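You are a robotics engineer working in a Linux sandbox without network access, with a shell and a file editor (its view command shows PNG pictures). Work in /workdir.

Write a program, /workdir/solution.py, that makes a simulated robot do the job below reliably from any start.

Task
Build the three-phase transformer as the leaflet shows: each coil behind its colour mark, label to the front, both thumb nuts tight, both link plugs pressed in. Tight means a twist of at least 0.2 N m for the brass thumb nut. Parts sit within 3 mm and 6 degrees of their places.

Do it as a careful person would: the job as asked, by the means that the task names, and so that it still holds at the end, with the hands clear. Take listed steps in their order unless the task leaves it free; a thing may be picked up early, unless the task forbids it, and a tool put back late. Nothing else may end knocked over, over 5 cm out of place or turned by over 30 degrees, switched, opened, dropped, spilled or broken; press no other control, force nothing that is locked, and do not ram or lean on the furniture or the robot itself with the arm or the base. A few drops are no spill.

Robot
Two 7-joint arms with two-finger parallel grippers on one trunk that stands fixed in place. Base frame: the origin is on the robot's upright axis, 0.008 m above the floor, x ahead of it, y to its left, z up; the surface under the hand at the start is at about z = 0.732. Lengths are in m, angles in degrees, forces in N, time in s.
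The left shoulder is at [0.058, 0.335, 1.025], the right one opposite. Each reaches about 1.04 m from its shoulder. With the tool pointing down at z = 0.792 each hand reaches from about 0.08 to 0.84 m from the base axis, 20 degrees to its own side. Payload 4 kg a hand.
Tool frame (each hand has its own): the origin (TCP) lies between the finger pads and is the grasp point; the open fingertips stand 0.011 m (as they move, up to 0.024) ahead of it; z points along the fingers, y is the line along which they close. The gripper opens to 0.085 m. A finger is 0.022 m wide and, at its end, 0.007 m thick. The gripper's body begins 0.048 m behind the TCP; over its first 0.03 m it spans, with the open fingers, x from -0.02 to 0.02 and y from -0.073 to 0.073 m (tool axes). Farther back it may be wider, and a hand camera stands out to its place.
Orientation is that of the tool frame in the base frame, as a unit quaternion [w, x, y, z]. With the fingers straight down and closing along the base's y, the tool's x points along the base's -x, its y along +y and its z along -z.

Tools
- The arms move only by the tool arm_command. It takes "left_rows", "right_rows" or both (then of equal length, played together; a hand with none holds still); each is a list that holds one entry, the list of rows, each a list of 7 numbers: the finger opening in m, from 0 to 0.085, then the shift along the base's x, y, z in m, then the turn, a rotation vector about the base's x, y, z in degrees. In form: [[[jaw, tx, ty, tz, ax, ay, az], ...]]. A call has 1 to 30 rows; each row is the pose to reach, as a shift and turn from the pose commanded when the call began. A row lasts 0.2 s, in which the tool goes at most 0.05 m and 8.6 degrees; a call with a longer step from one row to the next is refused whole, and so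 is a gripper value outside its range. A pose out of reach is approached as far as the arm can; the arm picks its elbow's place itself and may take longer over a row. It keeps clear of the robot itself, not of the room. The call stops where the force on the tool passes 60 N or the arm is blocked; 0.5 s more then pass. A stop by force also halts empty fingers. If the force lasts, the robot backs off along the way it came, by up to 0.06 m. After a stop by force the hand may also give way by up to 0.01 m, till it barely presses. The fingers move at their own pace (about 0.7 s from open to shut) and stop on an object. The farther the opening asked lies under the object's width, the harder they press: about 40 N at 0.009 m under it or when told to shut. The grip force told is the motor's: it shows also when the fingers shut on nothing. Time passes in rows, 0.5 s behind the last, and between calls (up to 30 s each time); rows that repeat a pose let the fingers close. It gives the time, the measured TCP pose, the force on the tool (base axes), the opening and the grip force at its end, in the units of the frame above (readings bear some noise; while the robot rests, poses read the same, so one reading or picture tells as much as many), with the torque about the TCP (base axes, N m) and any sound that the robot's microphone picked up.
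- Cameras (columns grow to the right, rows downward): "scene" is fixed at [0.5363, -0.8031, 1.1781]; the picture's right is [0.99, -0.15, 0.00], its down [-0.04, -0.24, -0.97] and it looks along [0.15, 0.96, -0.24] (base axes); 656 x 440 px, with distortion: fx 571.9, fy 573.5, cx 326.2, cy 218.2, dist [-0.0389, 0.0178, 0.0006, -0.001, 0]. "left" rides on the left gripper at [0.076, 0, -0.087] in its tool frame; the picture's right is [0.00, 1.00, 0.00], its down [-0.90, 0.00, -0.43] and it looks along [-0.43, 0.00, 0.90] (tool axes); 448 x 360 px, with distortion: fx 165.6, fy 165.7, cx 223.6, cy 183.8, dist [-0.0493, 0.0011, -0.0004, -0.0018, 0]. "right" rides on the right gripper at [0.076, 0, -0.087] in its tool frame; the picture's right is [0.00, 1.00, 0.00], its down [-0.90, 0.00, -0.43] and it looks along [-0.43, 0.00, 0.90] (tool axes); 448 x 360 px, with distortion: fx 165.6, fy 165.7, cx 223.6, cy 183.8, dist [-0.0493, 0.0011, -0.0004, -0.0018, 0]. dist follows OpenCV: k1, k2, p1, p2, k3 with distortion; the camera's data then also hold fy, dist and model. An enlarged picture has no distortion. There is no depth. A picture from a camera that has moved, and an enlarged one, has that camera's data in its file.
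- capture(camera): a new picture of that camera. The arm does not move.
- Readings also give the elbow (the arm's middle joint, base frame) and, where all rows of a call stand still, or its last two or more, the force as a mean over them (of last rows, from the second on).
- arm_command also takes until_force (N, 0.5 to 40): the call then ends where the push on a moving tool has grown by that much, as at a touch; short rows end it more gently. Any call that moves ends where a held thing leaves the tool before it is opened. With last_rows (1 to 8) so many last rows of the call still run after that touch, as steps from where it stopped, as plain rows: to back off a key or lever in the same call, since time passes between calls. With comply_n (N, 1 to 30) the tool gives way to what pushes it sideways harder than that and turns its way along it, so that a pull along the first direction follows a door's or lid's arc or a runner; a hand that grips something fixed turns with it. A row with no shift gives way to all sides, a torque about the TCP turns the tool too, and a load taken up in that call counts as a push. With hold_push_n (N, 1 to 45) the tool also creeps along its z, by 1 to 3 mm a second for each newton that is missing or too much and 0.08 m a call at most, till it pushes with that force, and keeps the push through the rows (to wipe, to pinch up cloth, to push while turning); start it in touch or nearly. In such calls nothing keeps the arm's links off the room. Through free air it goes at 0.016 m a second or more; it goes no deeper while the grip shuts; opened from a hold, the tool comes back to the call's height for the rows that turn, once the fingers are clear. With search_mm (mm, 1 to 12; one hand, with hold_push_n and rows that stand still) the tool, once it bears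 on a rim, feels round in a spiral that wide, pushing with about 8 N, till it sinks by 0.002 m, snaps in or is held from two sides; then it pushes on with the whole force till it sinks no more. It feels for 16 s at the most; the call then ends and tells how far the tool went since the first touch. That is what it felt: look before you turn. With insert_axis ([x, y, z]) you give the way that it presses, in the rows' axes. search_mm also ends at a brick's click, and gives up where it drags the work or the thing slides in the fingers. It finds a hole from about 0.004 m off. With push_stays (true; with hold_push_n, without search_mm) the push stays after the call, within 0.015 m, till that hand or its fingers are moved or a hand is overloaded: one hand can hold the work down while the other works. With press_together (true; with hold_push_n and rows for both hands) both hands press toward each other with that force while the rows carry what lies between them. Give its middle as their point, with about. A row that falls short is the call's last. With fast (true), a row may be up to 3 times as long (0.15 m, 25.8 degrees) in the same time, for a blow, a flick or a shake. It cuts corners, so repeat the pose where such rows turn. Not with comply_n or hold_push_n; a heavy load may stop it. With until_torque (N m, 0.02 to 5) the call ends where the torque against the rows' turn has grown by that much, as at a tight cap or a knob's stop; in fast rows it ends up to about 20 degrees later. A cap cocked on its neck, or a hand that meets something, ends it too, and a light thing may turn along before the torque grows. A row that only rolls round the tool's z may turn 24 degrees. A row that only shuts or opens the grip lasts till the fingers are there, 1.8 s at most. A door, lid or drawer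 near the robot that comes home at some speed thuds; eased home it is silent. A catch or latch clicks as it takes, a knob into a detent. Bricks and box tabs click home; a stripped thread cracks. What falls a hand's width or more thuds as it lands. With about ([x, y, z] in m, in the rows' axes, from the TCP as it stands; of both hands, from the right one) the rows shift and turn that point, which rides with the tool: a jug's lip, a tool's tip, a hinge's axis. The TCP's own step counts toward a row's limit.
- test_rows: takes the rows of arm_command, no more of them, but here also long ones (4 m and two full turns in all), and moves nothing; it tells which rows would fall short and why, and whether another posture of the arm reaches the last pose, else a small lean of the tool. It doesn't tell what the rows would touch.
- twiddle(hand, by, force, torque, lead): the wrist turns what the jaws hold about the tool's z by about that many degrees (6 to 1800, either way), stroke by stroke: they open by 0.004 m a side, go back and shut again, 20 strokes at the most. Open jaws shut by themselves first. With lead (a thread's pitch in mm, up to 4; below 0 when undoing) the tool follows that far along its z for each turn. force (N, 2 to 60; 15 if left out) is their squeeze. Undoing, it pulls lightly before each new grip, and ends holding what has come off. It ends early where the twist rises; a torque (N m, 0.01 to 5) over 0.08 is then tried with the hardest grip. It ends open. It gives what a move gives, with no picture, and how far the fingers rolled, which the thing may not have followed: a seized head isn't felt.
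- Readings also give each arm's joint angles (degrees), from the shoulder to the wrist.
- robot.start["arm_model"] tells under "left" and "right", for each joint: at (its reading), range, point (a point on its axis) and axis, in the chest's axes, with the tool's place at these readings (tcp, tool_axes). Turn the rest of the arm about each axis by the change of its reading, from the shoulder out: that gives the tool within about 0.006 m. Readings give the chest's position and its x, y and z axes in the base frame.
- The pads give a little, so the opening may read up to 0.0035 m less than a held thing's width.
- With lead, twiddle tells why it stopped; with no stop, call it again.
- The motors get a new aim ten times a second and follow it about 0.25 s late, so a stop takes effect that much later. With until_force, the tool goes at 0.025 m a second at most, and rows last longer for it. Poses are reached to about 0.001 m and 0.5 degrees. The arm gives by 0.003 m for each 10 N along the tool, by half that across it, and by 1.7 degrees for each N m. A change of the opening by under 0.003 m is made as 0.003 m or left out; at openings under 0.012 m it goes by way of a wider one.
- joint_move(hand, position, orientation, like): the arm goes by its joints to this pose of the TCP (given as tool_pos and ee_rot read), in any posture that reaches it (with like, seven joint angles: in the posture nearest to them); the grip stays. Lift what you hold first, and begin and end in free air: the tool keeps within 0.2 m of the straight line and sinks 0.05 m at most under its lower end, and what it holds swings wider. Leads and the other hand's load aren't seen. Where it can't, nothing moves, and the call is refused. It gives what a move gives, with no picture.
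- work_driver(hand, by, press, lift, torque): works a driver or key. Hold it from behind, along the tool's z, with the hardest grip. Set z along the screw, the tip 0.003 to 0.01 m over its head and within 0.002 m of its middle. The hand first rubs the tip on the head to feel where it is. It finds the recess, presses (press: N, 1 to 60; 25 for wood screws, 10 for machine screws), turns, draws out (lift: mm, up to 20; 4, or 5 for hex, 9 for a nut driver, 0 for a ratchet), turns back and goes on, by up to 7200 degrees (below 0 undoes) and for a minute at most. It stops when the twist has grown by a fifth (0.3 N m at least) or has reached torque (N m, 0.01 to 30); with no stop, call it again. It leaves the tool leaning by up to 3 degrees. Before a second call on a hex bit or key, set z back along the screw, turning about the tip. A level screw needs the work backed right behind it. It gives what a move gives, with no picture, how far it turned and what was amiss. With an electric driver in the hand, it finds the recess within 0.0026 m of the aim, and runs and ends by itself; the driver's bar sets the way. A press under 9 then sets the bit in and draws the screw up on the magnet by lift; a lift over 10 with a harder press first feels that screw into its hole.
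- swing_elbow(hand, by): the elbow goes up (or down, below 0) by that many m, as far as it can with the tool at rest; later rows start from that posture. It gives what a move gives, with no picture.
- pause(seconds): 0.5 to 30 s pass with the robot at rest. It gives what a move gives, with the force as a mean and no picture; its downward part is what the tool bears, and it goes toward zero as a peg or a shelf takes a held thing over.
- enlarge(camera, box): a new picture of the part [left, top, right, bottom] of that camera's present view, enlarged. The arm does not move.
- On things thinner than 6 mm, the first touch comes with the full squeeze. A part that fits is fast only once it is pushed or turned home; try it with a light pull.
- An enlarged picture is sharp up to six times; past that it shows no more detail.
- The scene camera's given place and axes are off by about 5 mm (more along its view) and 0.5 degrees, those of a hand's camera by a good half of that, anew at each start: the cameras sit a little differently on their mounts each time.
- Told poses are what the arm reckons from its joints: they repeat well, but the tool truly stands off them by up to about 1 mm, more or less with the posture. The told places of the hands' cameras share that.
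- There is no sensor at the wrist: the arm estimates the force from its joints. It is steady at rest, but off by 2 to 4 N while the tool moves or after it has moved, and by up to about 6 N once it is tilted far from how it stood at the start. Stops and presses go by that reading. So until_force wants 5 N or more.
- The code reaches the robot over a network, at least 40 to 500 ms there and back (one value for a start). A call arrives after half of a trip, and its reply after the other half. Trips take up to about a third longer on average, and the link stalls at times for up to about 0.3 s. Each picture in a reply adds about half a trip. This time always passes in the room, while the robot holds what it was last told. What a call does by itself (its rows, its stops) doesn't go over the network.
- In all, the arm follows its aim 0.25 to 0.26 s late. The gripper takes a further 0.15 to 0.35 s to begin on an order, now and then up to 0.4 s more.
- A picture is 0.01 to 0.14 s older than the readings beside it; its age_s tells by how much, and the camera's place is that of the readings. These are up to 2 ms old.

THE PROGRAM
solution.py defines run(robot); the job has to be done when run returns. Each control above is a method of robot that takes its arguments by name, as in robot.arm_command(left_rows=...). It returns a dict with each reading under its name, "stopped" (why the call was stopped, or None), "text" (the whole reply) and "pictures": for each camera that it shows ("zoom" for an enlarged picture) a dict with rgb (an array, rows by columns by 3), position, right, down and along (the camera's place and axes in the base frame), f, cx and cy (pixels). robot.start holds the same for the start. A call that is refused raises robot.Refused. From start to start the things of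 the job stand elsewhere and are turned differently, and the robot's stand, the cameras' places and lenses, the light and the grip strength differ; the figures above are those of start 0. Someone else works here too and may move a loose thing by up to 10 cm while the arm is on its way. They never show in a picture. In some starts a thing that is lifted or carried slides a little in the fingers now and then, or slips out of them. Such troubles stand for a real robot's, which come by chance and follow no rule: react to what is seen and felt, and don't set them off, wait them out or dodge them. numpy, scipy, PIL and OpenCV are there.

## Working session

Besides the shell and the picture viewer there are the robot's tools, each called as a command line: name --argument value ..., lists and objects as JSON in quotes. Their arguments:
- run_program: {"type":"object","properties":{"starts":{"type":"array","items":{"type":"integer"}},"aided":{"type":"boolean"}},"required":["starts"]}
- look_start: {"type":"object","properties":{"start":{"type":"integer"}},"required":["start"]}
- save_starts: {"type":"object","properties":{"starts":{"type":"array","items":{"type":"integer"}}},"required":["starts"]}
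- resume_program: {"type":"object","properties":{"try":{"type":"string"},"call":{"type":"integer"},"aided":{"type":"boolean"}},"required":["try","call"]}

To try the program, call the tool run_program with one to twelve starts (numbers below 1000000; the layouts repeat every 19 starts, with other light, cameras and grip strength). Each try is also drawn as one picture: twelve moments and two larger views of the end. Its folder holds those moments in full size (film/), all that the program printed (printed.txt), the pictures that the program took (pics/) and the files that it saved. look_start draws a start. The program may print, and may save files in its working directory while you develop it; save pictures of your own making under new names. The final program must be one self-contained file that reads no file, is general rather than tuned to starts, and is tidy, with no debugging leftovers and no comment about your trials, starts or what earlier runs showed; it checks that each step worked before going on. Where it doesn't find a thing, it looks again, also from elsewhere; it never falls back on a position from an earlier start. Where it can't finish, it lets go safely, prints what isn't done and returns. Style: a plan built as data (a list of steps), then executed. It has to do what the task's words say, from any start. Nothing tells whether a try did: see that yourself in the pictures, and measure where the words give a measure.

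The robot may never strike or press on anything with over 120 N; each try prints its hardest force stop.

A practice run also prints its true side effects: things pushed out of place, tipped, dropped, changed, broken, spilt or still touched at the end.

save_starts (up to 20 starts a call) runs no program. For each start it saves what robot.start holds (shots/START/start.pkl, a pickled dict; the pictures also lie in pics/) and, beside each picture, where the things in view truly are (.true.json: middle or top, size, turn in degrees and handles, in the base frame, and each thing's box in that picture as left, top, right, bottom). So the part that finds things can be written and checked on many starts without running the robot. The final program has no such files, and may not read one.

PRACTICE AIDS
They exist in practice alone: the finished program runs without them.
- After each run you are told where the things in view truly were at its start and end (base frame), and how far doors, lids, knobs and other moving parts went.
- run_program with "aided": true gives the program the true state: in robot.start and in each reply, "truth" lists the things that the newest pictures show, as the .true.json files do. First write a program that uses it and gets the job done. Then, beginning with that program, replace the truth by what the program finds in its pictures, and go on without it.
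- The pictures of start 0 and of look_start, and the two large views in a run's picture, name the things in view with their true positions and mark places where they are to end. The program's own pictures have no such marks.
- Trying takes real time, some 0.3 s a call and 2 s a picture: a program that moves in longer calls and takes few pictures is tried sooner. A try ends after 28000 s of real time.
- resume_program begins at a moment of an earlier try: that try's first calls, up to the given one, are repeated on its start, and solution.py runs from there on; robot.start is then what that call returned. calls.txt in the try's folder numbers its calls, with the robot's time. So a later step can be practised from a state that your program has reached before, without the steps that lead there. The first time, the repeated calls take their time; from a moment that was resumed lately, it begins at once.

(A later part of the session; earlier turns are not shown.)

```bash
cd /workdir && sed -n 900,1330p solution.py
```

```text
        x, y = np.meshgrid(*[np.arange(-reach, reach + 1) * self.CELL] * 2)
        angles = np.arange(0, 180, 6) if length > 2 * width else [0]
        responses = []
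        for angle in np.radians(angles):
            along, across = x * np.cos(angle) + y * np.sin(angle), y * np.cos(angle) - x * np.sin(angle)
            outside = np.hypot(np.maximum(np.abs(along) - (length - width) / 2, 0), across) - width / 2
            core, rim = outside < 0, np.abs(outside - 0.009) < 0.004
            kernel = np.float32(0.6 * core / core.sum() - 0.4 * rim / rim.sum())
            responses.append(cv2.filter2D(image, -1, kernel, borderType=cv2.BORDER_REPLICATE))
        best, turns, found = np.max(responses, 0), np.argmax(responses, 0), []
        while len(found) < count and best.max() > 0.15:
            cell = np.unravel_index(best.argmax(), best.shape)
            spot = pose(self.points[cell], self.frame[:3, :3]) @ turn("z", angles[turns[cell]])
            found.append((best[cell], spot))
            near = np.abs(apply(inv(spot), self.points)[..., :2]) < (0.7 * length, 0.7 * width)
            best[near.all(-1)] = 0
        return found


# ---------------------------------------------------------------------------
# The loose parts: how they can lie, how they can be held and how they are found
# ---------------------------------------------------------------------------

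UPRIGHT, HALF_TURN, UPSIDE_DOWN = np.eye(4), turn("z", 180), turn("x", 180)
ON_FACE = [turn("x", 90), turn("x", -90)]
ON_END = [turn("y", 90), turn("y", -90)]
FINGER_GAP = 5 * MM     # between an open pad and the part
NARROW_GAP = 2.5 * MM   # the same where there is no room for more
HANDS_APART = 46        # mm, when both hold one long part


@dataclasses.dataclass
class Faces:
    """Two opposite faces that the pads can hold, in mm and degrees."""

    heading: float      # of the line from one face to the other
    width: float        # between them
    breadth: float
    heights: tuple
    aside: float = 5    # how far off their middle the pads may hold
    slope: float = 0    # of the line from one face to the other


@dataclasses.dataclass(eq=False)
class Kind:
    """What all parts of one kind share."""

    name: str
    shape: Shape
    colours: tuple      # what gives it away from afar
    footprint: tuple    # length and width from above, in m
    least_match: float  # the match of colours and edges that counts as seeing it
    rests: list         # the ways it can lie on the mat
    alike: list         # turns that leave it the same
    similar: list       # moves that leave its outline nearly the same
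    faces: list
    count: int = 1
    perches: list = dataclasses.field(default_factory=list)     # ways it may be found but isn't set down

    def grasps(self):
        """All ways to hold it: the tool's poses in the part's frame, the widths and the flaws."""
        found = [grasp for faces in self.faces for grasp in grasps_on(self.shape, faces)]
        return [np.array(column) for column in zip(*found)]


def grasps_on(shape, faces):
    """Grasps on a pair of faces; a small or off-centre patch under the pads is a flaw."""
    width, (low, high) = faces.width * MM, faces.heights
    centre = shift(z=(low + high) / 2 * MM) @ turn("z", faces.heading - 90) @ turn("x", faces.slope)
    x, z = np.meshgrid(np.arange(-10.5, 11), -np.arange(0.5, 36))
    pad = np.c_[x.ravel(), 0 * x.ravel(), z.ravel()] * MM
    surface, hand = skin(shape.solids[:3], 8 * MM), gripper(width)
    links, body = hand[PAD_BOXES:FINGER_BOXES - 2], hand[FINGER_BOXES - 2:]
    spacing, asides = max(min(high - low, faces.breadth) / 7, 2), (0, -faces.aside, faces.aside)
    for pitch, bite, aside in itertools.product(np.arange(-180, 180, 7.5), range(-2, 6), asides):
        tips = turn("y", pitch) @ POINTING_DOWN @ shift(aside * MM, 0, bite * spacing * MM)
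        points = apply(tips, pad) / MM
        patch = points[(np.abs(points[:, 0]) < faces.breadth / 2) & (np.abs(points[:, 2]) < (high - low) / 2)]
        if len(patch) < 55:
            continue
        flaw = 150 / len(patch) + norm(patch.mean(0)) / (1.5 * spacing + 3) + abs(aside) / 15
        for side in (UPRIGHT, HALF_TURN):
            hold = centre @ tips @ shift(z=-fingertip(width)) @ side
            held = apply(inv(hold), surface)
            if clearance(held, body).min() > 8 * MM and clearance(held, links).min() > 0:
                yield hold, width, flaw


def flipped(height):
    return shift(z=2 * height * MM) @ UPSIDE_DOWN


def coil_kind(colour):
    turns = [turn("z", angle) @ way for angle in range(0, 360, 90) for way in (UPRIGHT, flipped(26.2))]
    return Kind(f"{colour} coil", coil_shape(colour), (colour, "iron", "orange"), (0.052, 0.052), 1.0,
                [UPRIGHT, UPSIDE_DOWN] + ON_FACE + ON_END, [UPRIGHT], turns[1:],
                [Faces(way, 52, 48, (0, 52)) for way in (0, 90)])


COILS = {colour: coil_kind(colour) for colour in LIMB_X}
IRON_YOKE = Kind("iron yoke", YOKE, ("iron",), (0.148, 0.024), 1.3, [UPRIGHT],
                 [UPRIGHT, HALF_TURN], [], [Faces(90, 24, 148, (1, 23), aside=HANDS_APART / 2)])
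CLAMP_BAR = Kind("clamp bar", BAR, ("blue",), (0.21, 0.028), 1.0, [UPRIGHT, UPSIDE_DOWN] + ON_FACE,
                 [UPRIGHT, HALF_TURN], [flipped(7.5)],
                 [Faces(90, 33, 148, (0, 15), aside=HANDS_APART / 2),
                  Faces(90, 15, 148, (-9, 24), aside=HANDS_APART / 2, slope=90)])
THUMB_NUT = Kind("thumb nut", NUT, ("brass",), (0.024, 0.024), 1.12, [UPRIGHT, UPSIDE_DOWN] + ON_FACE,
                 [turn("z", way) for way in range(0, 180, 15)], [flipped(10.5)],
                 [Faces(0, 26, 12, (5, 16), aside=7)], count=2, perches=[turn("x", 45)])
LINK_PLUG = Kind("link plug", PLUG, ("orange",), (0.018, 0.018), 1.42, ON_FACE + ON_END + [UPSIDE_DOWN],
                 [UPRIGHT, HALF_TURN], [flipped(23)],
                 [Faces(0, 31, 11, (12, 34)), Faces(90, 13, 28, (12, 34))], count=2, perches=[UPRIGHT])
PLUG_HOLDER = Kind("plug holder", HOLDER, ("holder",), (0.084, 0.046), 1.0, [UPRIGHT], [UPRIGHT], [], [])


def resting(shape, spot, way):
    """The shape's pose when it lies this way with its middle over the spot."""
    frame = way @ shift(*-shape.middle)
    return spot @ shift(z=-apply(frame, shape.corners)[:, 2].min()) @ frame


def levelled(shape, frame, level):
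    """The pose with its most upright axis made quite upright, and on the mat if it nearly is."""
    axis = max((side * frame[:3, k] for k in range(3) for side in SIDES), key=lambda axis: axis[2])
    frame = nudged(frame @ shift(*shape.middle), np.r_[0, 0, 0, swing(axis, UP)]) @ shift(*-shape.middle)
    gap = apply(frame, shape.corners)[:, 2].min() - level
    return shift(z=-gap) @ frame if gap < 4.5 * MM else frame


def refine(views, shape, guess, slack, blockers):
    """An edge fit, with the sum of its colour match and its edge match."""
    starts = [search_edges(views, shape, guess @ turn("z", phase), slack, blockers) for phase in shape.phases]
    frame, edges = best_fit(fit_edges(views, shape, start, slack / 2, blockers, (0.8, 0.5, 0.5)) for start in starts)
    if len(shape.phases) > 1:
        frame = frame @ turn("z", heading(guess[:3, 0] @ frame[:3, :3]))
    return frame, edges + colour_fit(views, shape, frame, blockers)


def follow(views, shape, guess, slack, blockers):
    """The pose of a part that is at or near the guess, and how well it matches."""
    def merit(fit):
        stray = norm(inv(slack) @ step_between(guess @ shift(*shape.middle), fit[0] @ shift(*shape.middle)))
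        return fit[1] - 0.6 * colour_fit(views, shape, fit[0], blockers) - min(0.02 * stray, 0.15)

    starts = [guess] + climb(views, shape, [guess] * 6, 2 * slack, 2)
    fits = [refine(views, shape, start, slack, blockers) for start in starts]
    for spread in (2, 1):
        fits.append(refine(views, shape, max(fits, key=merit)[0], spread * slack, blockers))
    return max(fits, key=merit)


def settle(views, kind, guesses, level, blockers):
    """The best fit from these guesses; it counts against a pose if it floats or is sunk into something."""
    def weighed(frame, match):
        points = apply(frame, kind.shape.edges[:, :3])
        gap = np.minimum(points[:, 2] - level, clearance(points, blockers)).min() / MM
        return frame, match - 0.15 * ramp(gap, 2.5, 4.5) - 0.3 * ramp(gap, 12, 20) - 0.5 * ramp(-gap, 2.5, 4.5)

    fit = best_fit(weighed(*refine(views, kind.shape, guess, leeway(3, 4), blockers)) for guess in guesses)
    if fit[1] < kind.least_match - 0.6:
        return fit
    guesses = [fit[0] @ move for move in [UPRIGHT] + kind.similar]
    fit = best_fit([fit] + [weighed(*refine(views, kind.shape, guess, leeway(3, 4), blockers)) for guess in guesses])
    slack = leeway((2, 2, 0.3), (0.02, 0.02, 3))
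    flat = weighed(*follow(views, kind.shape, levelled(kind.shape, fit[0], level), slack, blockers))
    return flat if flat[1] > fit[1] - 0.1 else fit


def recognise(views, kind, spot, level, blockers):
    """The best pose of a part near the spot, and how well it matches."""
    shape, slender, guesses = kind.shape, kind.footprint[0] > 2 * kind.footprint[1], []
    wide = leeway(np.array([1, 1, 0.7]) * (3 + 80 * shape.radius), 9)
    slack = leeway((10, 4, 2), (1, 1, 3), spot) if slender else wide
    for way in kind.rests + kind.perches:
        frames = [resting(shape, spot, turn("z", yaw) @ way) for yaw in range(0, 360, 180 if slender else 20)]
        guesses += climb(views, shape, frames, slack, 2)
    guesses.sort(key=lambda guess: -colour_fit(views, shape, guess))
    return settle(views, kind, guesses[:8], level, blockers)


def shows_sheets(view, yoke):
    """Whether the yoke's top shows the edges of its sheets, which lie 2 mm apart."""
    along, across = np.meshgrid(np.arange(-48, 48, 0.5), np.arange(-8, 8, 0.25))
    points = apply(yoke, np.dstack([along, across, np.full_like(along, 24)]) * MM)
    top = sample(np.float32(view.rgb).mean(2), view.project(points)).reshape(len(points), 8, -1).mean(2) + 1
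    wave = np.hanning(len(top)) * np.exp(1j * np.pi * across[:, 0]) * 4 / len(top)
    return np.percentile(np.abs(wave @ (top / top.mean(0) - 1)), 70) > 0.009


def candidates(views, chart, kind, known, count):
    """Spots where a part of this kind may lie, each with its merit."""
    height = 1.3 * kind.shape.middle[2]
    image = chart.draw(views, kind.colours, height, known)
    if len(kind.colours) > 2:
        own = np.maximum(chart.draw(views, kind.colours[:1], height, known) + 0.8, 0)
        image = (image + 1) * ramp(cv2.blur(own, (45, 45)), 0, 0.025) - 1
    return chart.spots(chart.without_lines(image) if kind is THUMB_NUT else image, *kind.footprint, count)


def recognise_base(views, chart):
    """The base's pose from its yellow and red marks, or None."""
    guesses = []
    for view in views:
        marks = [[spot[:3, 3] for _, spot in chart.spots(chart.draw([view], [colour], 14 * MM), 0.041, 0.02, 8)]
                 for colour in ("yellow", "red")]
        guesses += [pose((left + right) / 2) @ turn("z", heading(right - left)) @ shift(y=18 * MM)
                    for left, right in itertools.product(*marks) if abs(norm(right - left) - 0.124) < 0.025]
    if not guesses:
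        return None
    guess = climb(views, BASE, guesses, leeway(6, (0, 0, 3)))[0]
    frame, edges = fit_edges(views, BASE, guess, leeway(4, (0.01, 0.01, 2)), [], reaches=(4, 3))
    return frame if edges > 0.15 else None


class Hand(Arm):
    """An arm together with the camera that rides on it."""

    def __init__(self, robot, side):
        super().__init__(robot, side)
        self.lens = robot.start["pictures"][side]
        self.mount, self.sightings = inv(self.pose) @ camera_pose(self.lens), 1
        self.correction, self.tint, self.calibrated = np.eye(4), MAT_TINT, False

    def snap(self, window):
        reply = self.robot.enlarge(camera=self.side, box=[int(edge) for edge in window])
        picture = reply["pictures"]["zoom"]
        self.sightings += 1
        drift = step_between(self.mount, inv(self.pose) @ camera_pose(picture))
        self.mount = nudged(self.mount, drift / self.sightings)
        return View(self, picture, self.opening)

    def look(self, points, margin):
        """An enlarged picture of these points and the margin around them."""
        local = apply(inv(self.pose @ self.mount @ self.correction), np.atleast_2d(points))
        scale = self.lens["f"] / np.maximum(local[:, 2:], 0.02)
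        size, centre = np.array(self.lens["rgb"].shape[1::-1]), (self.lens["cx"], self.lens["cy"])
        low = np.clip(((local[:, :2] - margin) * scale).min(0) + centre, 0, size)
        high = np.clip(((local[:, :2] + margin) * scale).max(0) + centre, 0, size)
        half = size / 2 * np.clip(((high - low) / size).max(), 1 / 6, 0.9)
        middle = np.clip((low + high) / 2, half, size - half)
        return self.snap(np.r_[middle - half, middle + half])

    def above(self, point, height, aside=0.0, roll=0.0):
        """The tool pose that puts the camera this high over a point."""
        eye = self.mount[:3, 3]
        frame = tool_pose(point + height * UP, self.bearing(point) + roll) @ shift(-eye[0], aside, -eye[2])
        return self.within_reach(frame, point)

    def holds(self, width, give=PAD_GIVE):
        return -give < self.opening - width < 2 * MM and self.read("grip_force") > 8


# ---------------------------------------------------------------------------
# The bench as an obstacle, and the choice of grasps
# ---------------------------------------------------------------------------

SMALL, TALL = 0.055, 0.27
STANDOFF, SHOVE = 0.06, 0.04


@dataclasses.dataclass(eq=False)
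class Part:
    kind: Kind
    frame: np.ndarray
    fitted: bool = False

    @property
    def solids(self):
        return placed(self.frame, self.kind.shape.solids)

    @property
    def middle(self):
        return apply(self.frame, self.kind.shape.middle)


class Relief:
    """Heights over the bench as an image, to tell how deep points dip into things."""

    def __init__(self, origin, cell, heights):
        self.to_image, self.cell, self.heights, self.grown = inv(origin), cell, heights, {}

    def support(self, points, radius):
        """The height at these points of what is broad enough for a disc of this radius."""
        broad = cv2.morphologyEx(self.heights, cv2.MORPH_OPEN, round_kernel(radius / self.cell))
        return sample(broad, apply(self.to_image, points)[..., :2] / self.cell)

    def dip(self, frames, points, spread):
        """For each pose of the points: how far the lowest is under the relief, widened by the spread."""
        if spread not in self.grown:
            self.grown[spread] = cv2.dilate(self.heights, round_kernel(spread / self.cell))
        if not len(frames):
            return np.zeros(0)
        frames = np.float32(self.to_image @ frames)
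        local = np.float32(points) @ frames[:, :3, :3].transpose(0, 2, 1) + frames[:, None, :3, 3]
        heights = cv2.remap(self.grown[spread], local[..., :2] / np.float32(self.cell), None, cv2.INTER_NEAREST)
        return (heights - local[..., 2]).max(1)


class Bench:
    """The base, the parts recognised so far, and how high everything else may be."""

    def __init__(self, base, views):
        self.base, self.level, self.parts = base, base[2, 3], []
        flat = pose(base[:3, 3]) @ turn("z", heading(base[:3, 0]))
        self.chart = Chart(flat, (-0.64, 0.5), (-0.4, 0.44))
        self.origin = pose(self.chart.points[0, 0], flat[:3, :3])
        self.clutter = np.full(self.chart.points.shape[:2], SMALL, np.float32)
        self.note(views, 1)
        self.first_clutter = self.clutter.copy()
        self.lookalikes = []    # what was taken for a part and turned out to be none

    def solids_of_parts(self, but=None):
        return [solid for part in self.parts if part is not but for solid in part.solids]

    def solids(self, but=None):
        return placed(self.base, BASE.solids + STUDS) + self.solids_of_parts(but)

    def parts_of(self, kind):
        return [part for part in self.parts if part.kind is kind]

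    def bare(self, view):
        """Where a view shows the mat, a yellow line on it or a known thing."""
        mat, yellow = (view.looks_like(colour) > -0.4 for colour in ("mat", "yellow"))
        kernel = round_kernel(10.5 * MM * view.focus / (view.camera[2, 3] - self.level))
        thin = cv2.morphologyEx(np.uint8(~mat), cv2.MORPH_OPEN, kernel) == 0
        bare = (mat | yellow & thin) & view.unblocked | view.cover(self.solids(), 3 * MM)
        return cv2.morphologyEx(np.uint8(bare), cv2.MORPH_CLOSE, np.ones((3, 3)))

    def note(self, views, least):
        """Where enough views show the bench, lowers the clutter to the level that is seen against the mat."""
        masks = [self.bare(view) for view in views]
        shown = sum(sample(np.float32(view.unblocked), view.project(self.chart.points)) > 0.99 for view in views)
        chosen = shown >= least
        self.clutter[chosen] = SMALL
        for height in np.arange(0, SMALL, 5 * MM):
            points = self.chart.points[chosen] + height * UP
            free = np.zeros_like(chosen)
            for view, mask in zip(views, masks):
                pixels = view.project(points)
                columns, rows = np.clip(np.round(pixels), 0, view.size - 1).astype(int).T
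                free[chosen] |= view.shows(pixels) & (mask[rows, columns] > 0)
            self.clutter[free] = height
            chosen &= ~free

    def reliefs(self, but=None):
        """Two reliefs: of the known things, and of the clutter, where wide things count as tall."""
        known = np.zeros(2 * np.array(self.clutter.shape), np.float32)
        hulls = [apply(inv(self.origin), corners([solid])) for solid in self.solids(but)]
        for hull in sorted(hulls, key=lambda hull: hull[:, 2].max()):
            cv2.fillConvexPoly(known, cv2.convexHull(np.round(hull[:, :2] / MM).astype(np.int32)), hull[:, 2].max())
        inside = cv2.distanceTransform(np.uint8(self.clutter > SMALL - MM), cv2.DIST_L2, 3) * Chart.CELL
        clutter = np.minimum(cv2.medianBlur(self.clutter, 3) + 2 * inside, TALL)
        return Relief(self.origin, MM, known), Relief(self.origin, Chart.CELL, clutter)

    def disown(self, part):
        self.parts.remove(part)
        self.lookalikes.append(part)

    def chart_round(self, point, reach):
        """A chart that lies on the mat and on the known things round a point, but not far below it."""
        chart = Chart(shift(*point[:2], self.level), (-reach, reach), (-reach, reach))
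        chart.points[..., 2] = np.maximum(self.level + self.reliefs()[0].support(chart.points, 0.01), point[2] - 0.03)
        return chart

    def likely_places(self, views, kind, chart, known, searched):
        """Where far views hint at a part of this kind on a chart; first come lone, new things near the base."""
        crowded = cv2.blur(np.float32(self.clutter > 0), (70, 70))
        unlikely = Relief(self.origin, Chart.CELL, crowded + cv2.blur(np.float32(self.first_clutter > 0), (5, 5)) / 2)

        def doubt(candidate):
            merit, spot = candidate
            visits = sum(norm((spot[:3, 3] - point)[:2]) < 0.025 for point in searched)
            return unlikely.support(spot[None, :3, 3], 0)[0] + apart(spot, self.base)[0] + visits - merit

        spots = sorted(candidates(views, chart, kind, known, 30), key=doubt)
        return [apply(spot, kind.shape.middle * UP) for _, spot in spots]

    def discern(self, views, chart, kind):
        """A part of this kind that the views show on the chart and that isn't known yet, or None."""
        known, twins, spots = self.solids(), self.parts_of(kind), []
        twins += [other for other in self.lookalikes if other.kind is kind]
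        views = [view.without([solid for twin in twins for solid in twin.solids]) for view in views]
        for _, spot in candidates(views, chart, kind, known, 2) + candidates(views, chart, kind, [], 2 * kind.count):
            if all(apart(spot, other)[0] > 4 * MM for other in spots):
                spots.append(spot)
        fits = [recognise(views, kind, spot, self.level, known) for spot in spots]
        fits = [(Part(kind, frame), match) for frame, match in fits if match > kind.least_match]
        fits = [fit for fit in fits if all(norm(fit[0].middle - twin.middle) > 0.01 for twin in twins)]
        return best_fit(fits)[0] if fits else None

    def free_spot(self, part, hand):
        """The roomiest place on the mat that the hand reaches with ease."""
        known, clutter = self.reliefs(part)
        empty = (known.heights[::2, ::2] == 0) & (clutter.heights == 0)
        room = cv2.distanceTransform(np.uint8(empty), cv2.DIST_L2, 3) * Chart.CELL
        points = self.chart.points[..., :2]
        stretch = np.maximum(abs(norm(points - hand.shoulder[:2], axis=-1) - 0.42) - 0.04, 0)
        merit = np.minimum(room, 0.13) - 0.3 * stretch - 0.05 * norm(points - self.base[:2, 3], axis=-1)
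        return pose(self.chart.points[np.unravel_index(merit.argmax(), merit.shape)], self.origin[:3, :3])


@functools.lru_cache
def hand_skin(width, gap=FINGER_GAP):
    """Points on a hand that opens round this width, each set with the least and the ample room for it."""
    shut, wide = gripper(width), gripper(min(width + 2 * gap, OPEN))
    return [(skin(shut[:2] + wide[:PAD_BOXES], 5 * MM), 0.2 * gap, 4 * MM),
            (skin(wide[PAD_BOXES:], 16 * MM), 1.2 * gap, 15 * MM)]


def has_room(hand, tool, width, known):
    """Whether the hand can be at this pose and open there."""
    return hand.reaches(tool, 0) and all(known.dip(tool[None], points, 0) < 0 for points, _, _ in hand_skin(width))


def squared(hold, intended):
    """A grasp as it is once the pads have turned and pushed the part's faces to themselves."""
    across = intended[:3, 1]
    return nudged(hold, np.r_[across * (across @ (intended - hold)[:3, 3]), swing(hold[:3, 1], across)])


def drawn_back(tools, distance):
    """A tool pose, or each of many, moved up as steeply as the pads can slide along the faces between them."""
    across = tools[..., :3, 1]
    way, result = UP - across * across[..., 2:], tools.copy()
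    result[..., :3, 3] += distance * way / np.maximum(norm(way, axis=-1, keepdims=True), 1e-9)
    return result


def efforts(hand, grasps, frame, rise, reliefs, gap):
    """How awkward each grasp is with the part at this pose and that much above it; inf where it can't be."""
```

```bash
cd /workdir && sed -n 1330,1720p solution.py
```

```text
    """How awkward each grasp is with the part at this pose and that much above it; inf where it can't be."""
    holds, widths, flaws = grasps
    known, clutter = reliefs
    tools = frame @ holds
    raised = drawn_back(tools, rise)
    lean = np.degrees(np.arccos(np.clip(-tools[:, 2, 2], -1, 1)))
    outward = tools[:, :2, 0] @ turn("z", hand.bearing(frame[:3, 3]))[:2, 0]
    costs = flaws / 2 + lean / 40 + (lean / 45) ** 2 + 0.1 * (1 - outward) ** 2
    costs[(lean > 61) | ~hand.reaches(tools) | ~hand.reaches(raised)] = np.inf
    for width in np.unique(widths):
        for points, least, ample in hand_skin(width, gap):
            chosen = np.flatnonzero(np.isfinite(costs) & (widths == width))
            blocked = np.maximum(*(known.dip(each[chosen], points, least) for each in (tools, raised))) > -1.5 * least
            costs[chosen[blocked]], chosen = np.inf, chosen[~blocked]
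            costs[chosen] += known.dip(tools[chosen], points, ample) > 0
            costs[chosen] += clutter.dip(tools[chosen], points, ample) > 0
            costs[chosen] += np.maximum(clutter.dip(tools[chosen], points, least), 0) / (1.5 * MM)
    return costs


def misgivings(tools, mishaps):
    """A surcharge for tool poses that are like those of failed picks, or close along the same line."""
    total = 0
    for tool in mishaps:
        total += 1.5 * (norm((tools - tool)[:, :3] * (1, 1, 1, 20), axis=(1, 2)) < 0.5)
        total += 2 * ((norm(tools[:, :3, 3] - tool[:3, 3], axis=1) < 0.04) & (abs(tools[:, :3, 1] @ tool[:3, 1]) > 0.9))
    return total


class Station:
    """A place for a part, given as poses with surcharges: each grasp's least effort there, for each hand."""

    def __init__(self, hands, kind, choices, rise, reliefs, gap=FINGER_GAP):
        self.frames = [frame for frame, _ in choices]
        table = np.array([[efforts(hand, kind.grasps, frame, rise, reliefs, gap) + extra for hand in hands]
                          for frame, extra in choices])
        self.choice, self.costs = table.argmin(0), table.min(0)
        self.costs[1:] += 4


@dataclasses.dataclass
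class Leg:
    """One pick and put: the hand and its grasp, and the part's pose at both ends."""

    hand: Hand
    hold: np.ndarray
    width: float
    start: np.ndarray
    end: np.ndarray
    gap: float = FINGER_GAP
    last: bool = False
    give: float = PAD_GIVE      # how far under the width the fingers may close on the part


def plan_leg(step, hands, bench, part, mishaps, gap):
    """The first leg of the easiest way to the step's seat, with the part set down between legs, or None."""
    kind, reliefs, regrasp = part.kind, bench.reliefs(part), 2.0
    holds, widths, _ = kind.grasps
    hinge = pose(part.middle) @ turn("z", heading(part.middle))
    lies = [(part.frame @ way, misgivings(part.frame @ way @ holds, mishaps)) for way in kind.alike]
    tipped = [(hinge @ turn("y", -angle) @ inv(hinge) @ frame, 0.6 * angle + extra)
              for angle in (0, 4, 8, 12, 16) for frame, extra in lies]
    start = Station(hands, kind, tipped, STANDOFF, reliefs, gap)
    blind = [2 * np.maximum((way @ holds)[:, 1, 0] + 0.5, 0) for way in kind.alike]
    seats = [(bench.base @ step.seat @ way, extra) for way, extra in zip(kind.alike, blind)]
    goal = Station(hands, kind, seats, step.entry, reliefs)

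    def between(first, second):
        return (first.costs + second.costs).min()

    target = goal
    if between(start, goal) > start.costs.min() + goal.costs.min() + regrasp:
        spot = shift(z=2.5 * MM) @ bench.free_spot(part, hands[0])
        stops = [Station(hands, kind, [(resting(kind.shape, spot, turn("z", yaw) @ way), index / 4)], STANDOFF, reliefs)
                 for index, way in enumerate(kind.rests) for yaw in range(0, 360, 30)]
        links = np.array([[between(first, second) for second in stops] for first in stops]) + regrasp
        remaining = np.array([between(stop, goal) for stop in stops]) + regrasp
        for _ in range(3):
            remaining = np.minimum(remaining, (links + remaining).min(1))
        totals = remaining + [between(start, stop) for stop in stops]
        if totals.min() < between(start, goal):
            target = stops[totals.argmin()]
    if not np.isfinite(between(start, target)):
        return None
    best = np.unravel_index((start.costs + target.costs).argmin(), start.costs.shape)
    return Leg(hands[best[0]], holds[best[1]], widths[best[1]],
               start.frames[start.choice[best]], target.frames[target.choice[best]], gap, target is goal)


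def plan_pass(way, hands, bench, part, mishaps, gap):
    """A leg that lays a long part down this way: it is taken off its middle, with room for the other hand."""
    holds, widths, _ = part.kind.grasps
    costs = np.array([efforts(hand, part.kind.grasps, part.frame, STANDOFF, bench.reliefs(part), gap) + 4 * index
                      for index, hand in enumerate(hands)]) + misgivings(part.frame @ holds, mishaps)
    tips, palms = ((holds @ shift(z=ahead))[:, 0, 3] / MM for ahead in (0.02, -0.05))
    costs[:, np.minimum(abs(tips), np.sign(tips) * palms) < HANDS_APART / 2 - 1] = np.inf
    if not np.isfinite(costs.min()):
        return None
    giver, grasp = np.unravel_index(costs.argmin(), costs.shape)
    round_about = HALF_TURN if part.frame[:3, 0] @ bench.base[:3, 0] < 0 else UPRIGHT
    end = resting(part.kind.shape, bench.free_spot(part, hands[1 - giver]), round_about @ way)
    return Leg(hands[giver], holds[grasp], widths[grasp], part.frame, end, gap)


def pinches(part):
    """Grasps from above on whatever sides or corners of a part come between the pads."""
    body = skin(part.solids, 3 * MM)
    low, top = body[:, 2].min(), body[:, 2].max()
    for yaw, lean, aside, height in itertools.product(range(0, 360, 6), range(-32, 33, 8), range(-8, 9, 4),
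                                                      np.linspace(low + 3 * MM, top - 5 * MM, 3)):
        tips = tool_pose((*body.mean(0)[:2], height), yaw) @ shift(aside * MM) @ turn("y", lean)
        x, y, _ = apply(inv(tips), body).T
        span = y[abs(x) < 13 * MM]
        width = round(np.ptp(span), 3)
        tool = tips @ shift(0, (span.min() + span.max()) / 2, -fingertip(width))
        yield inv(part.frame) @ tool, width, abs(aside) / 3 + (height - low) / (3 * MM)


def plan_pinch(hands, bench, part, mishaps, gap):
    """A leg that takes a small part out of a tight spot and lays it on the mat, or None."""
    if part.kind.shape.radius > 0.03:
        return None
    holds, widths, _ = grasps = [np.array(column) for column in zip(*pinches(part))]
    for hand in hands:
        costs = efforts(hand, grasps, part.frame, STANDOFF, bench.reliefs(part), gap)
        best = (costs + misgivings(part.frame @ holds, mishaps)).argmin()
        if np.isfinite(costs[best]):
            end = resting(part.kind.shape, pose(bench.free_spot(part, hand)[:3, 3]), pose(axes=part.frame[:3, :3]))
            return Leg(hand, holds[best], widths[best], part.frame, end, gap, give=widths[best] - 9 * MM)
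    return None


def shove_starts(bench, part, yaw):
    """Poses from which shut fingers can move a part toward this heading: behind it, or bearing on its top."""
    body, way = corners(part.solids), turn("z", yaw)[:3, 0]
    low, top, pads = body[:, 2].min(), body[:, 2].max(), hand_skin(0, 0)[0][0]
    for roll, lean in itertools.product((0, 90), (0, -0.4, 0.4, -0.75, 0.75)):
        tool = tool_pose((*part.middle[:2], 0), yaw + roll, lean * bench.base[:3, 0]) @ shift(z=-fingertip(0))
        tips = apply(tool, pads)
        for height in np.linspace(low + 3 * MM, top - 4 * MM, 4):
            behind = (body @ way).min() - (tips[tips[:, 2] + height < top] @ way).max() - 2 * MM
            yield pose(behind * way + height * UP) @ tool, height - low + 0.01 * abs(lean)
        if not lean:
            yield shift(z=top - 2.5 * MM) @ tool, 2 * (top - low)


def plan_shove(hand, bench, part, mishaps):
    """The tool's first and last pose for sliding a part to where there is more room."""
    known, clutter = bench.reliefs(part)
    (pads, _, _), (links, _, _) = hand_skin(0, 0)
    body, shoves = skin(part.solids, 4 * MM), []

    def dip(relief, tools):
        return max(relief.dip(tools, points, room).max() + room for points, room in ((pads, MM), (links, 4 * MM)))

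    for yaw in range(0, 360, 15):
        slides = np.array([pose(length * turn("z", yaw)[:3, 0]) for length in np.linspace(0, SHOVE, 9)])
        scrapes = known.dip(slides, body, 0)
        free = (np.maximum.accumulate(scrapes) < max(scrapes[0], 0) + 2 * MM).sum()
        slides = slides[:max(free, 4)]
        cramped = sum(relief.dip(slides[-1:], body, room)[0] for relief in (known, clutter) for room in (0.012, 0.024))
        remote = abs(norm((apply(slides[-1], part.middle) - hand.shoulder)[:2]) - 0.5)
        for first, flaw in shove_starts(bench, part, yaw):
            tools = slides @ hand.within_reach(first, apply(first, fingertip(0) * UP))
            if hand.reaches(tools, 0).all() and dip(known, tools) < 0:
                tried = sum(apart(tools[0], tool)[0] < 0.01 for tool in mishaps)
                risk = flaw + 5 * max(dip(clutter, tools), 0) + 0.05 * tried
                shoves.append((cramped + 0.1 * remote + risk + 0.3 / free, tools[0], tools[-1]))
    if not shoves:
        raise Setback(f"there is no way to take the {part.kind.name}")
    return min(shoves, key=lambda shove: shove[0])[1:]


# ---------------------------------------------------------------------------
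# Looking round, fetching parts and lining them up
# ---------------------------------------------------------------------------

NOMINAL_LEVEL = 0.74
SURVEY = [(0.5, 0.6), (0.5, 0.3), (0.5, 0.0), (0.74, 0.0), (0.76, 0.3), (0.74, 0.6)]
SURVEY_WINDOW = (94, 0, 354, 208)
MEETING_PLACE = (0.46, 0.0, 0.99)
CALIBRATION = [(180, 0), (90, 0), (0, 0), (-60, 0), (-45, 25), (90, -25)]


class Worker:
    """The robot at the bench. One hand works at a time; the other waits at its side."""

    def __init__(self, robot):
        self.hands = [Hand(robot, "left"), Hand(robot, "right")]
        self.hand, self.bench = self.hands[1], None
        self.offsets = itertools.cycle((0.0, 0.06, -0.06, 0.12, -0.12))
        self.overview, self.vacated = [], []    # the last survey, and what has been taken away since
        self.searched = []                      # where the part now sought wasn't
        self.held, self.hold, self.leg = None, None, None
        self.mishaps = []                       # tool poses of picks that came to nothing
        self.obstructed = 0                     # picks in a row that something was in the way of

    # Moving about

    def dip(self, frames, reliefs):
        """How deep the hand and its load would dip into anything at these poses; below 0 if they are clear."""
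        load = placed(inv(self.hold), self.held.kind.shape.solids) if self.held else []
        points = skin(gripper(max(self.hand.opening, self.hand.jaw)) + load, 15 * MM)
        return max(relief.dip(np.array(frames), points, 15 * MM).max() for relief in reliefs)

    def way_to(self, goal):
        """The stops of the lowest way that is clear."""
        if self.bench is None:
            return [goal]
        hand, reliefs, ways = self.hand, self.bench.reliefs(self.held), []
        for level in min(hand.aim[2, 3], goal[2, 3]) + np.arange(0, 0.25, 0.01):
            first, second = (hand.within_reach(shift(z=level - end[2, 3]) @ end) if level > end[2, 3] else end
                             for end in (hand.aim, goal))
            dip = self.dip(hand.route([first, second], 0.015)[len(hand.route([first], 0.015)) - 1:], reliefs)
            ways.append((dip, [first, first, second, second, goal]))
            if dip < (-25 if self.held else -12) * MM:
                break
        return min(ways, key=lambda way: way[0])[1]

    def travel(self, goal):
        way = self.way_to(goal)
        if self.hand.needs_other_posture(way):
            self.hand.untwist()
            way = self.way_to(goal)
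        self.hand.move(*way, pace=0.025 if self.held else 0.04)

    def park(self):
        hand = self.hand
        place = np.array([0.36, hand.outward * 0.5, 1.05])
        roll = lean_and_yaw(hand.pose)[1] - hand.bearing(hand.pose[:3, 3])
        self.travel(tool_pose(place, hand.bearing(place) + roll))

    def change_to(self, hand):
        if hand is not self.hand:
            self.park()
            self.hand = hand

    # Looking round

    def survey(self):
        """Pictures the whole bench, each time from other places."""
        self.change_to(self.hands[0])
        views, aside = [], next(self.offsets)
        for x, y in SURVEY:
            self.travel(self.hand.above(np.array([x, y, NOMINAL_LEVEL]), 0.4, aside))
            views.append(self.hand.snap(SURVEY_WINDOW))
        self.hand.tint = mat_tint([view.rgb for view in views])
        self.overview, self.vacated = views, []
        if self.bench:
            self.bench.parts = [part for part in self.bench.parts if part.fitted]
            self.bench.note(views, 1)

    def calibrate(self, base, blockers):
        """Looks at the base from all round to learn the camera's mount; returns the base's pose."""
        hand, centre, views = self.hand, apply(base, (0, 0, 0.05)), []
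        for yaw, pitch in CALIBRATION:
            frame = pose(centre, base[:3, :3]) @ turn("z", yaw) @ turn("y", pitch) @ POINTING_DOWN
            self.travel(hand.within_reach(frame @ shift(-0.02, 0, -0.17), centre))
            views.append(hand.look(centre, 0.115))
        hand.tint, hand.calibrated = mat_tint([view.rgb for view in views]), True
        return fit_mount(views, hand, base, blockers)

    def find_base(self):
        self.survey()
        base = recognise_base(self.overview, Chart(shift(z=NOMINAL_LEVEL), (0.2, 1.05), (-0.4, 0.9)))
        if base is None:
            raise Setback("the transformer base isn't in sight")
        self.bench = Bench(self.calibrate(base, []), self.overview)

    def find_holder(self):
        """Notes the plugs' holder as an obstacle; unrecognised, it counts as clutter."""
        holder = self.find(PLUG_HOLDER)
        if holder:
            holder.fitted = True

    def look_down(self, point, margin, aside, roll=0.0):
        """Two views of a place, from this far to either side of it."""
        self.change_to(self.hands[0])
        reliefs, views = self.bench.reliefs(), []
        for side in SIDES:
            for height in np.arange(0.25, 0.45, 0.02):
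                frame = self.hand.above(point, height, -side * aside, roll)
                if self.dip([frame], reliefs) < -0.02:
                    break
            self.travel(frame)
            views.append(self.hand.look(point, margin))
        return views

    def examine(self, kind, point):
        """Looks closely at a place and notes the parts of this kind there; returns the most upright, or None."""
        bench, reach, found = self.bench, max(kind.shape.radius + 0.03, 0.07), []
        views, chart = self.look_down(point, reach + 0.005, 0.055), bench.chart_round(point, reach)
        while len(bench.parts_of(kind)) < kind.count and (part := bench.discern(views, chart, kind)):
            bench.parts.append(part)
            found.append(part)
        part = max(found, key=lambda part: part.frame[2, 2], default=None)
        if part and (tilt(part.frame) > 10 or not all(view.frames(part.solids) for view in views)):
            self.inspect(part, views)
        bench.note(views, len(views))
        return next((each for each in [part] + found if each in bench.parts), None)

    def inspect(self, part, views):
        """Adds slanting views across a part's corners to tell for sure how it lies, or that it is none."""
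        level_axis = min(part.frame[:3, :3].T, key=lambda axis: abs(axis[2]))
        roll = (heading(level_axis) - self.hand.bearing(part.middle)) % 90 - 45
        views = views + self.look_down(part.middle, part.kind.shape.radius + 0.02, 0.14, roll)
        guesses = [part.frame @ move for move in [UPRIGHT] + part.kind.similar]
        level, blockers = self.bench.level, self.bench.solids(part)
        spot = shift(*part.middle[:2], corners(part.solids)[:, 2].min())
        frame, match = best_fit([settle(views, part.kind, guesses, level, blockers),
                                 recognise(views, part.kind, spot, level, blockers)])
        if match > part.kind.least_match - 0.12:
            part.frame = frame
        else:
            self.bench.disown(part)

    def places_to_look(self, kind, last):
        """Where the part was last seen, is kept or the overview hints at one, then where a new survey does."""
        bench = self.bench
        loose = [part for part in bench.parts_of(kind) if not part.fitted]
        if loose:
            last = last if last in loose else loose[0]
            bench.parts.remove(last)
            yield last.middle
        if kind is LINK_PLUG:
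            yield from [holder.middle for holder in bench.parts_of(PLUG_HOLDER)]
        if not loose:
            yield from bench.likely_places(self.overview, kind, bench.chart, bench.solids() + self.vacated,
                                           self.searched)[:3]
        self.survey()
        on_base, on_top = (bench.chart_round(apply(bench.base, height * UP), 0.13) for height in (0, 0.11))
        for chart, count in ((bench.chart, 2), (on_base, 2), (on_top, 1), (bench.chart, 3)):
            known = bench.solids() if chart is bench.chart else []
            yield from bench.likely_places(self.overview, kind, chart, known, self.searched)[:count]

    def find(self, kind, last=None):
        """A loose part of this kind, or None."""
        for point in self.places_to_look(kind, last):
            if part := self.examine(kind, point):
                self.searched = []
                return part
            self.searched.append(point)
        self.bench.lookalikes = []
        return None

    def sight(self, part, slack):
        """Sees where a part near the fingers really is; returns whether it is there."""
        view = self.hand.look(corners(part.solids), 0.015)
        frame, match = follow([view], part.kind.shape, part.frame, slack, self.bench.solids(part))
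        if match < part.kind.least_match - 0.25:
            return False
        part.frame = frame
        return True

    # Handling parts

    def hand_for(self, point):
        """The first hand that can point straight down at this place."""
        return next((hand for hand in self.hands if hand.reaches(tool_pose(point, 0))), self.hand)

    def take_over(self, hand):
        """Makes this hand ready for close work."""
        self.change_to(hand)
        if not hand.calibrated:
            self.calibrate(self.bench.base, self.bench.solids_of_parts())
        if hand.twisted:
            hand.untwist()

    def pick(self, part, leg):
        hand, kind = leg.hand, part.kind
        part.frame = planned = min((part.frame @ way for way in kind.alike), key=lambda way: apart(way, leg.start)[1])
        self.take_over(hand)
        hand.jaw, self.leg = leg.width + 2 * leg.gap, leg
        self.vacated += part.solids
        self.travel(drawn_back(leg.start @ leg.hold, STANDOFF))
        if not self.sight(part, leeway((2, 2, 0.4), (0.3, 0.3, 2))):
            raise Setback(f"the {kind.name} isn't seen under the fingers")
        distance, angle = apart(planned, part.frame)
        if distance > 6 * MM or angle > 8:
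            self.leg = None
            raise Setback(f"the {kind.name} has moved")
        grasp = part.frame @ inv(planned) @ leg.start @ leg.hold
        hand.move(drawn_back(grasp, STANDOFF))
        self.obstructed = self.obstructed + 1 if hand.feel(grasp, 8) else 0
        if self.obstructed:
            raise Setback(f"the fingers met something on their way to the {kind.name}")
        hand.grip(leg.width - leg.give - 7 * MM)
        if not hand.holds(leg.width, leg.give):
            if hand.opening < leg.width:
                self.bench.disown(part)
            raise Setback(f"the fingers missed the {kind.name}")
```

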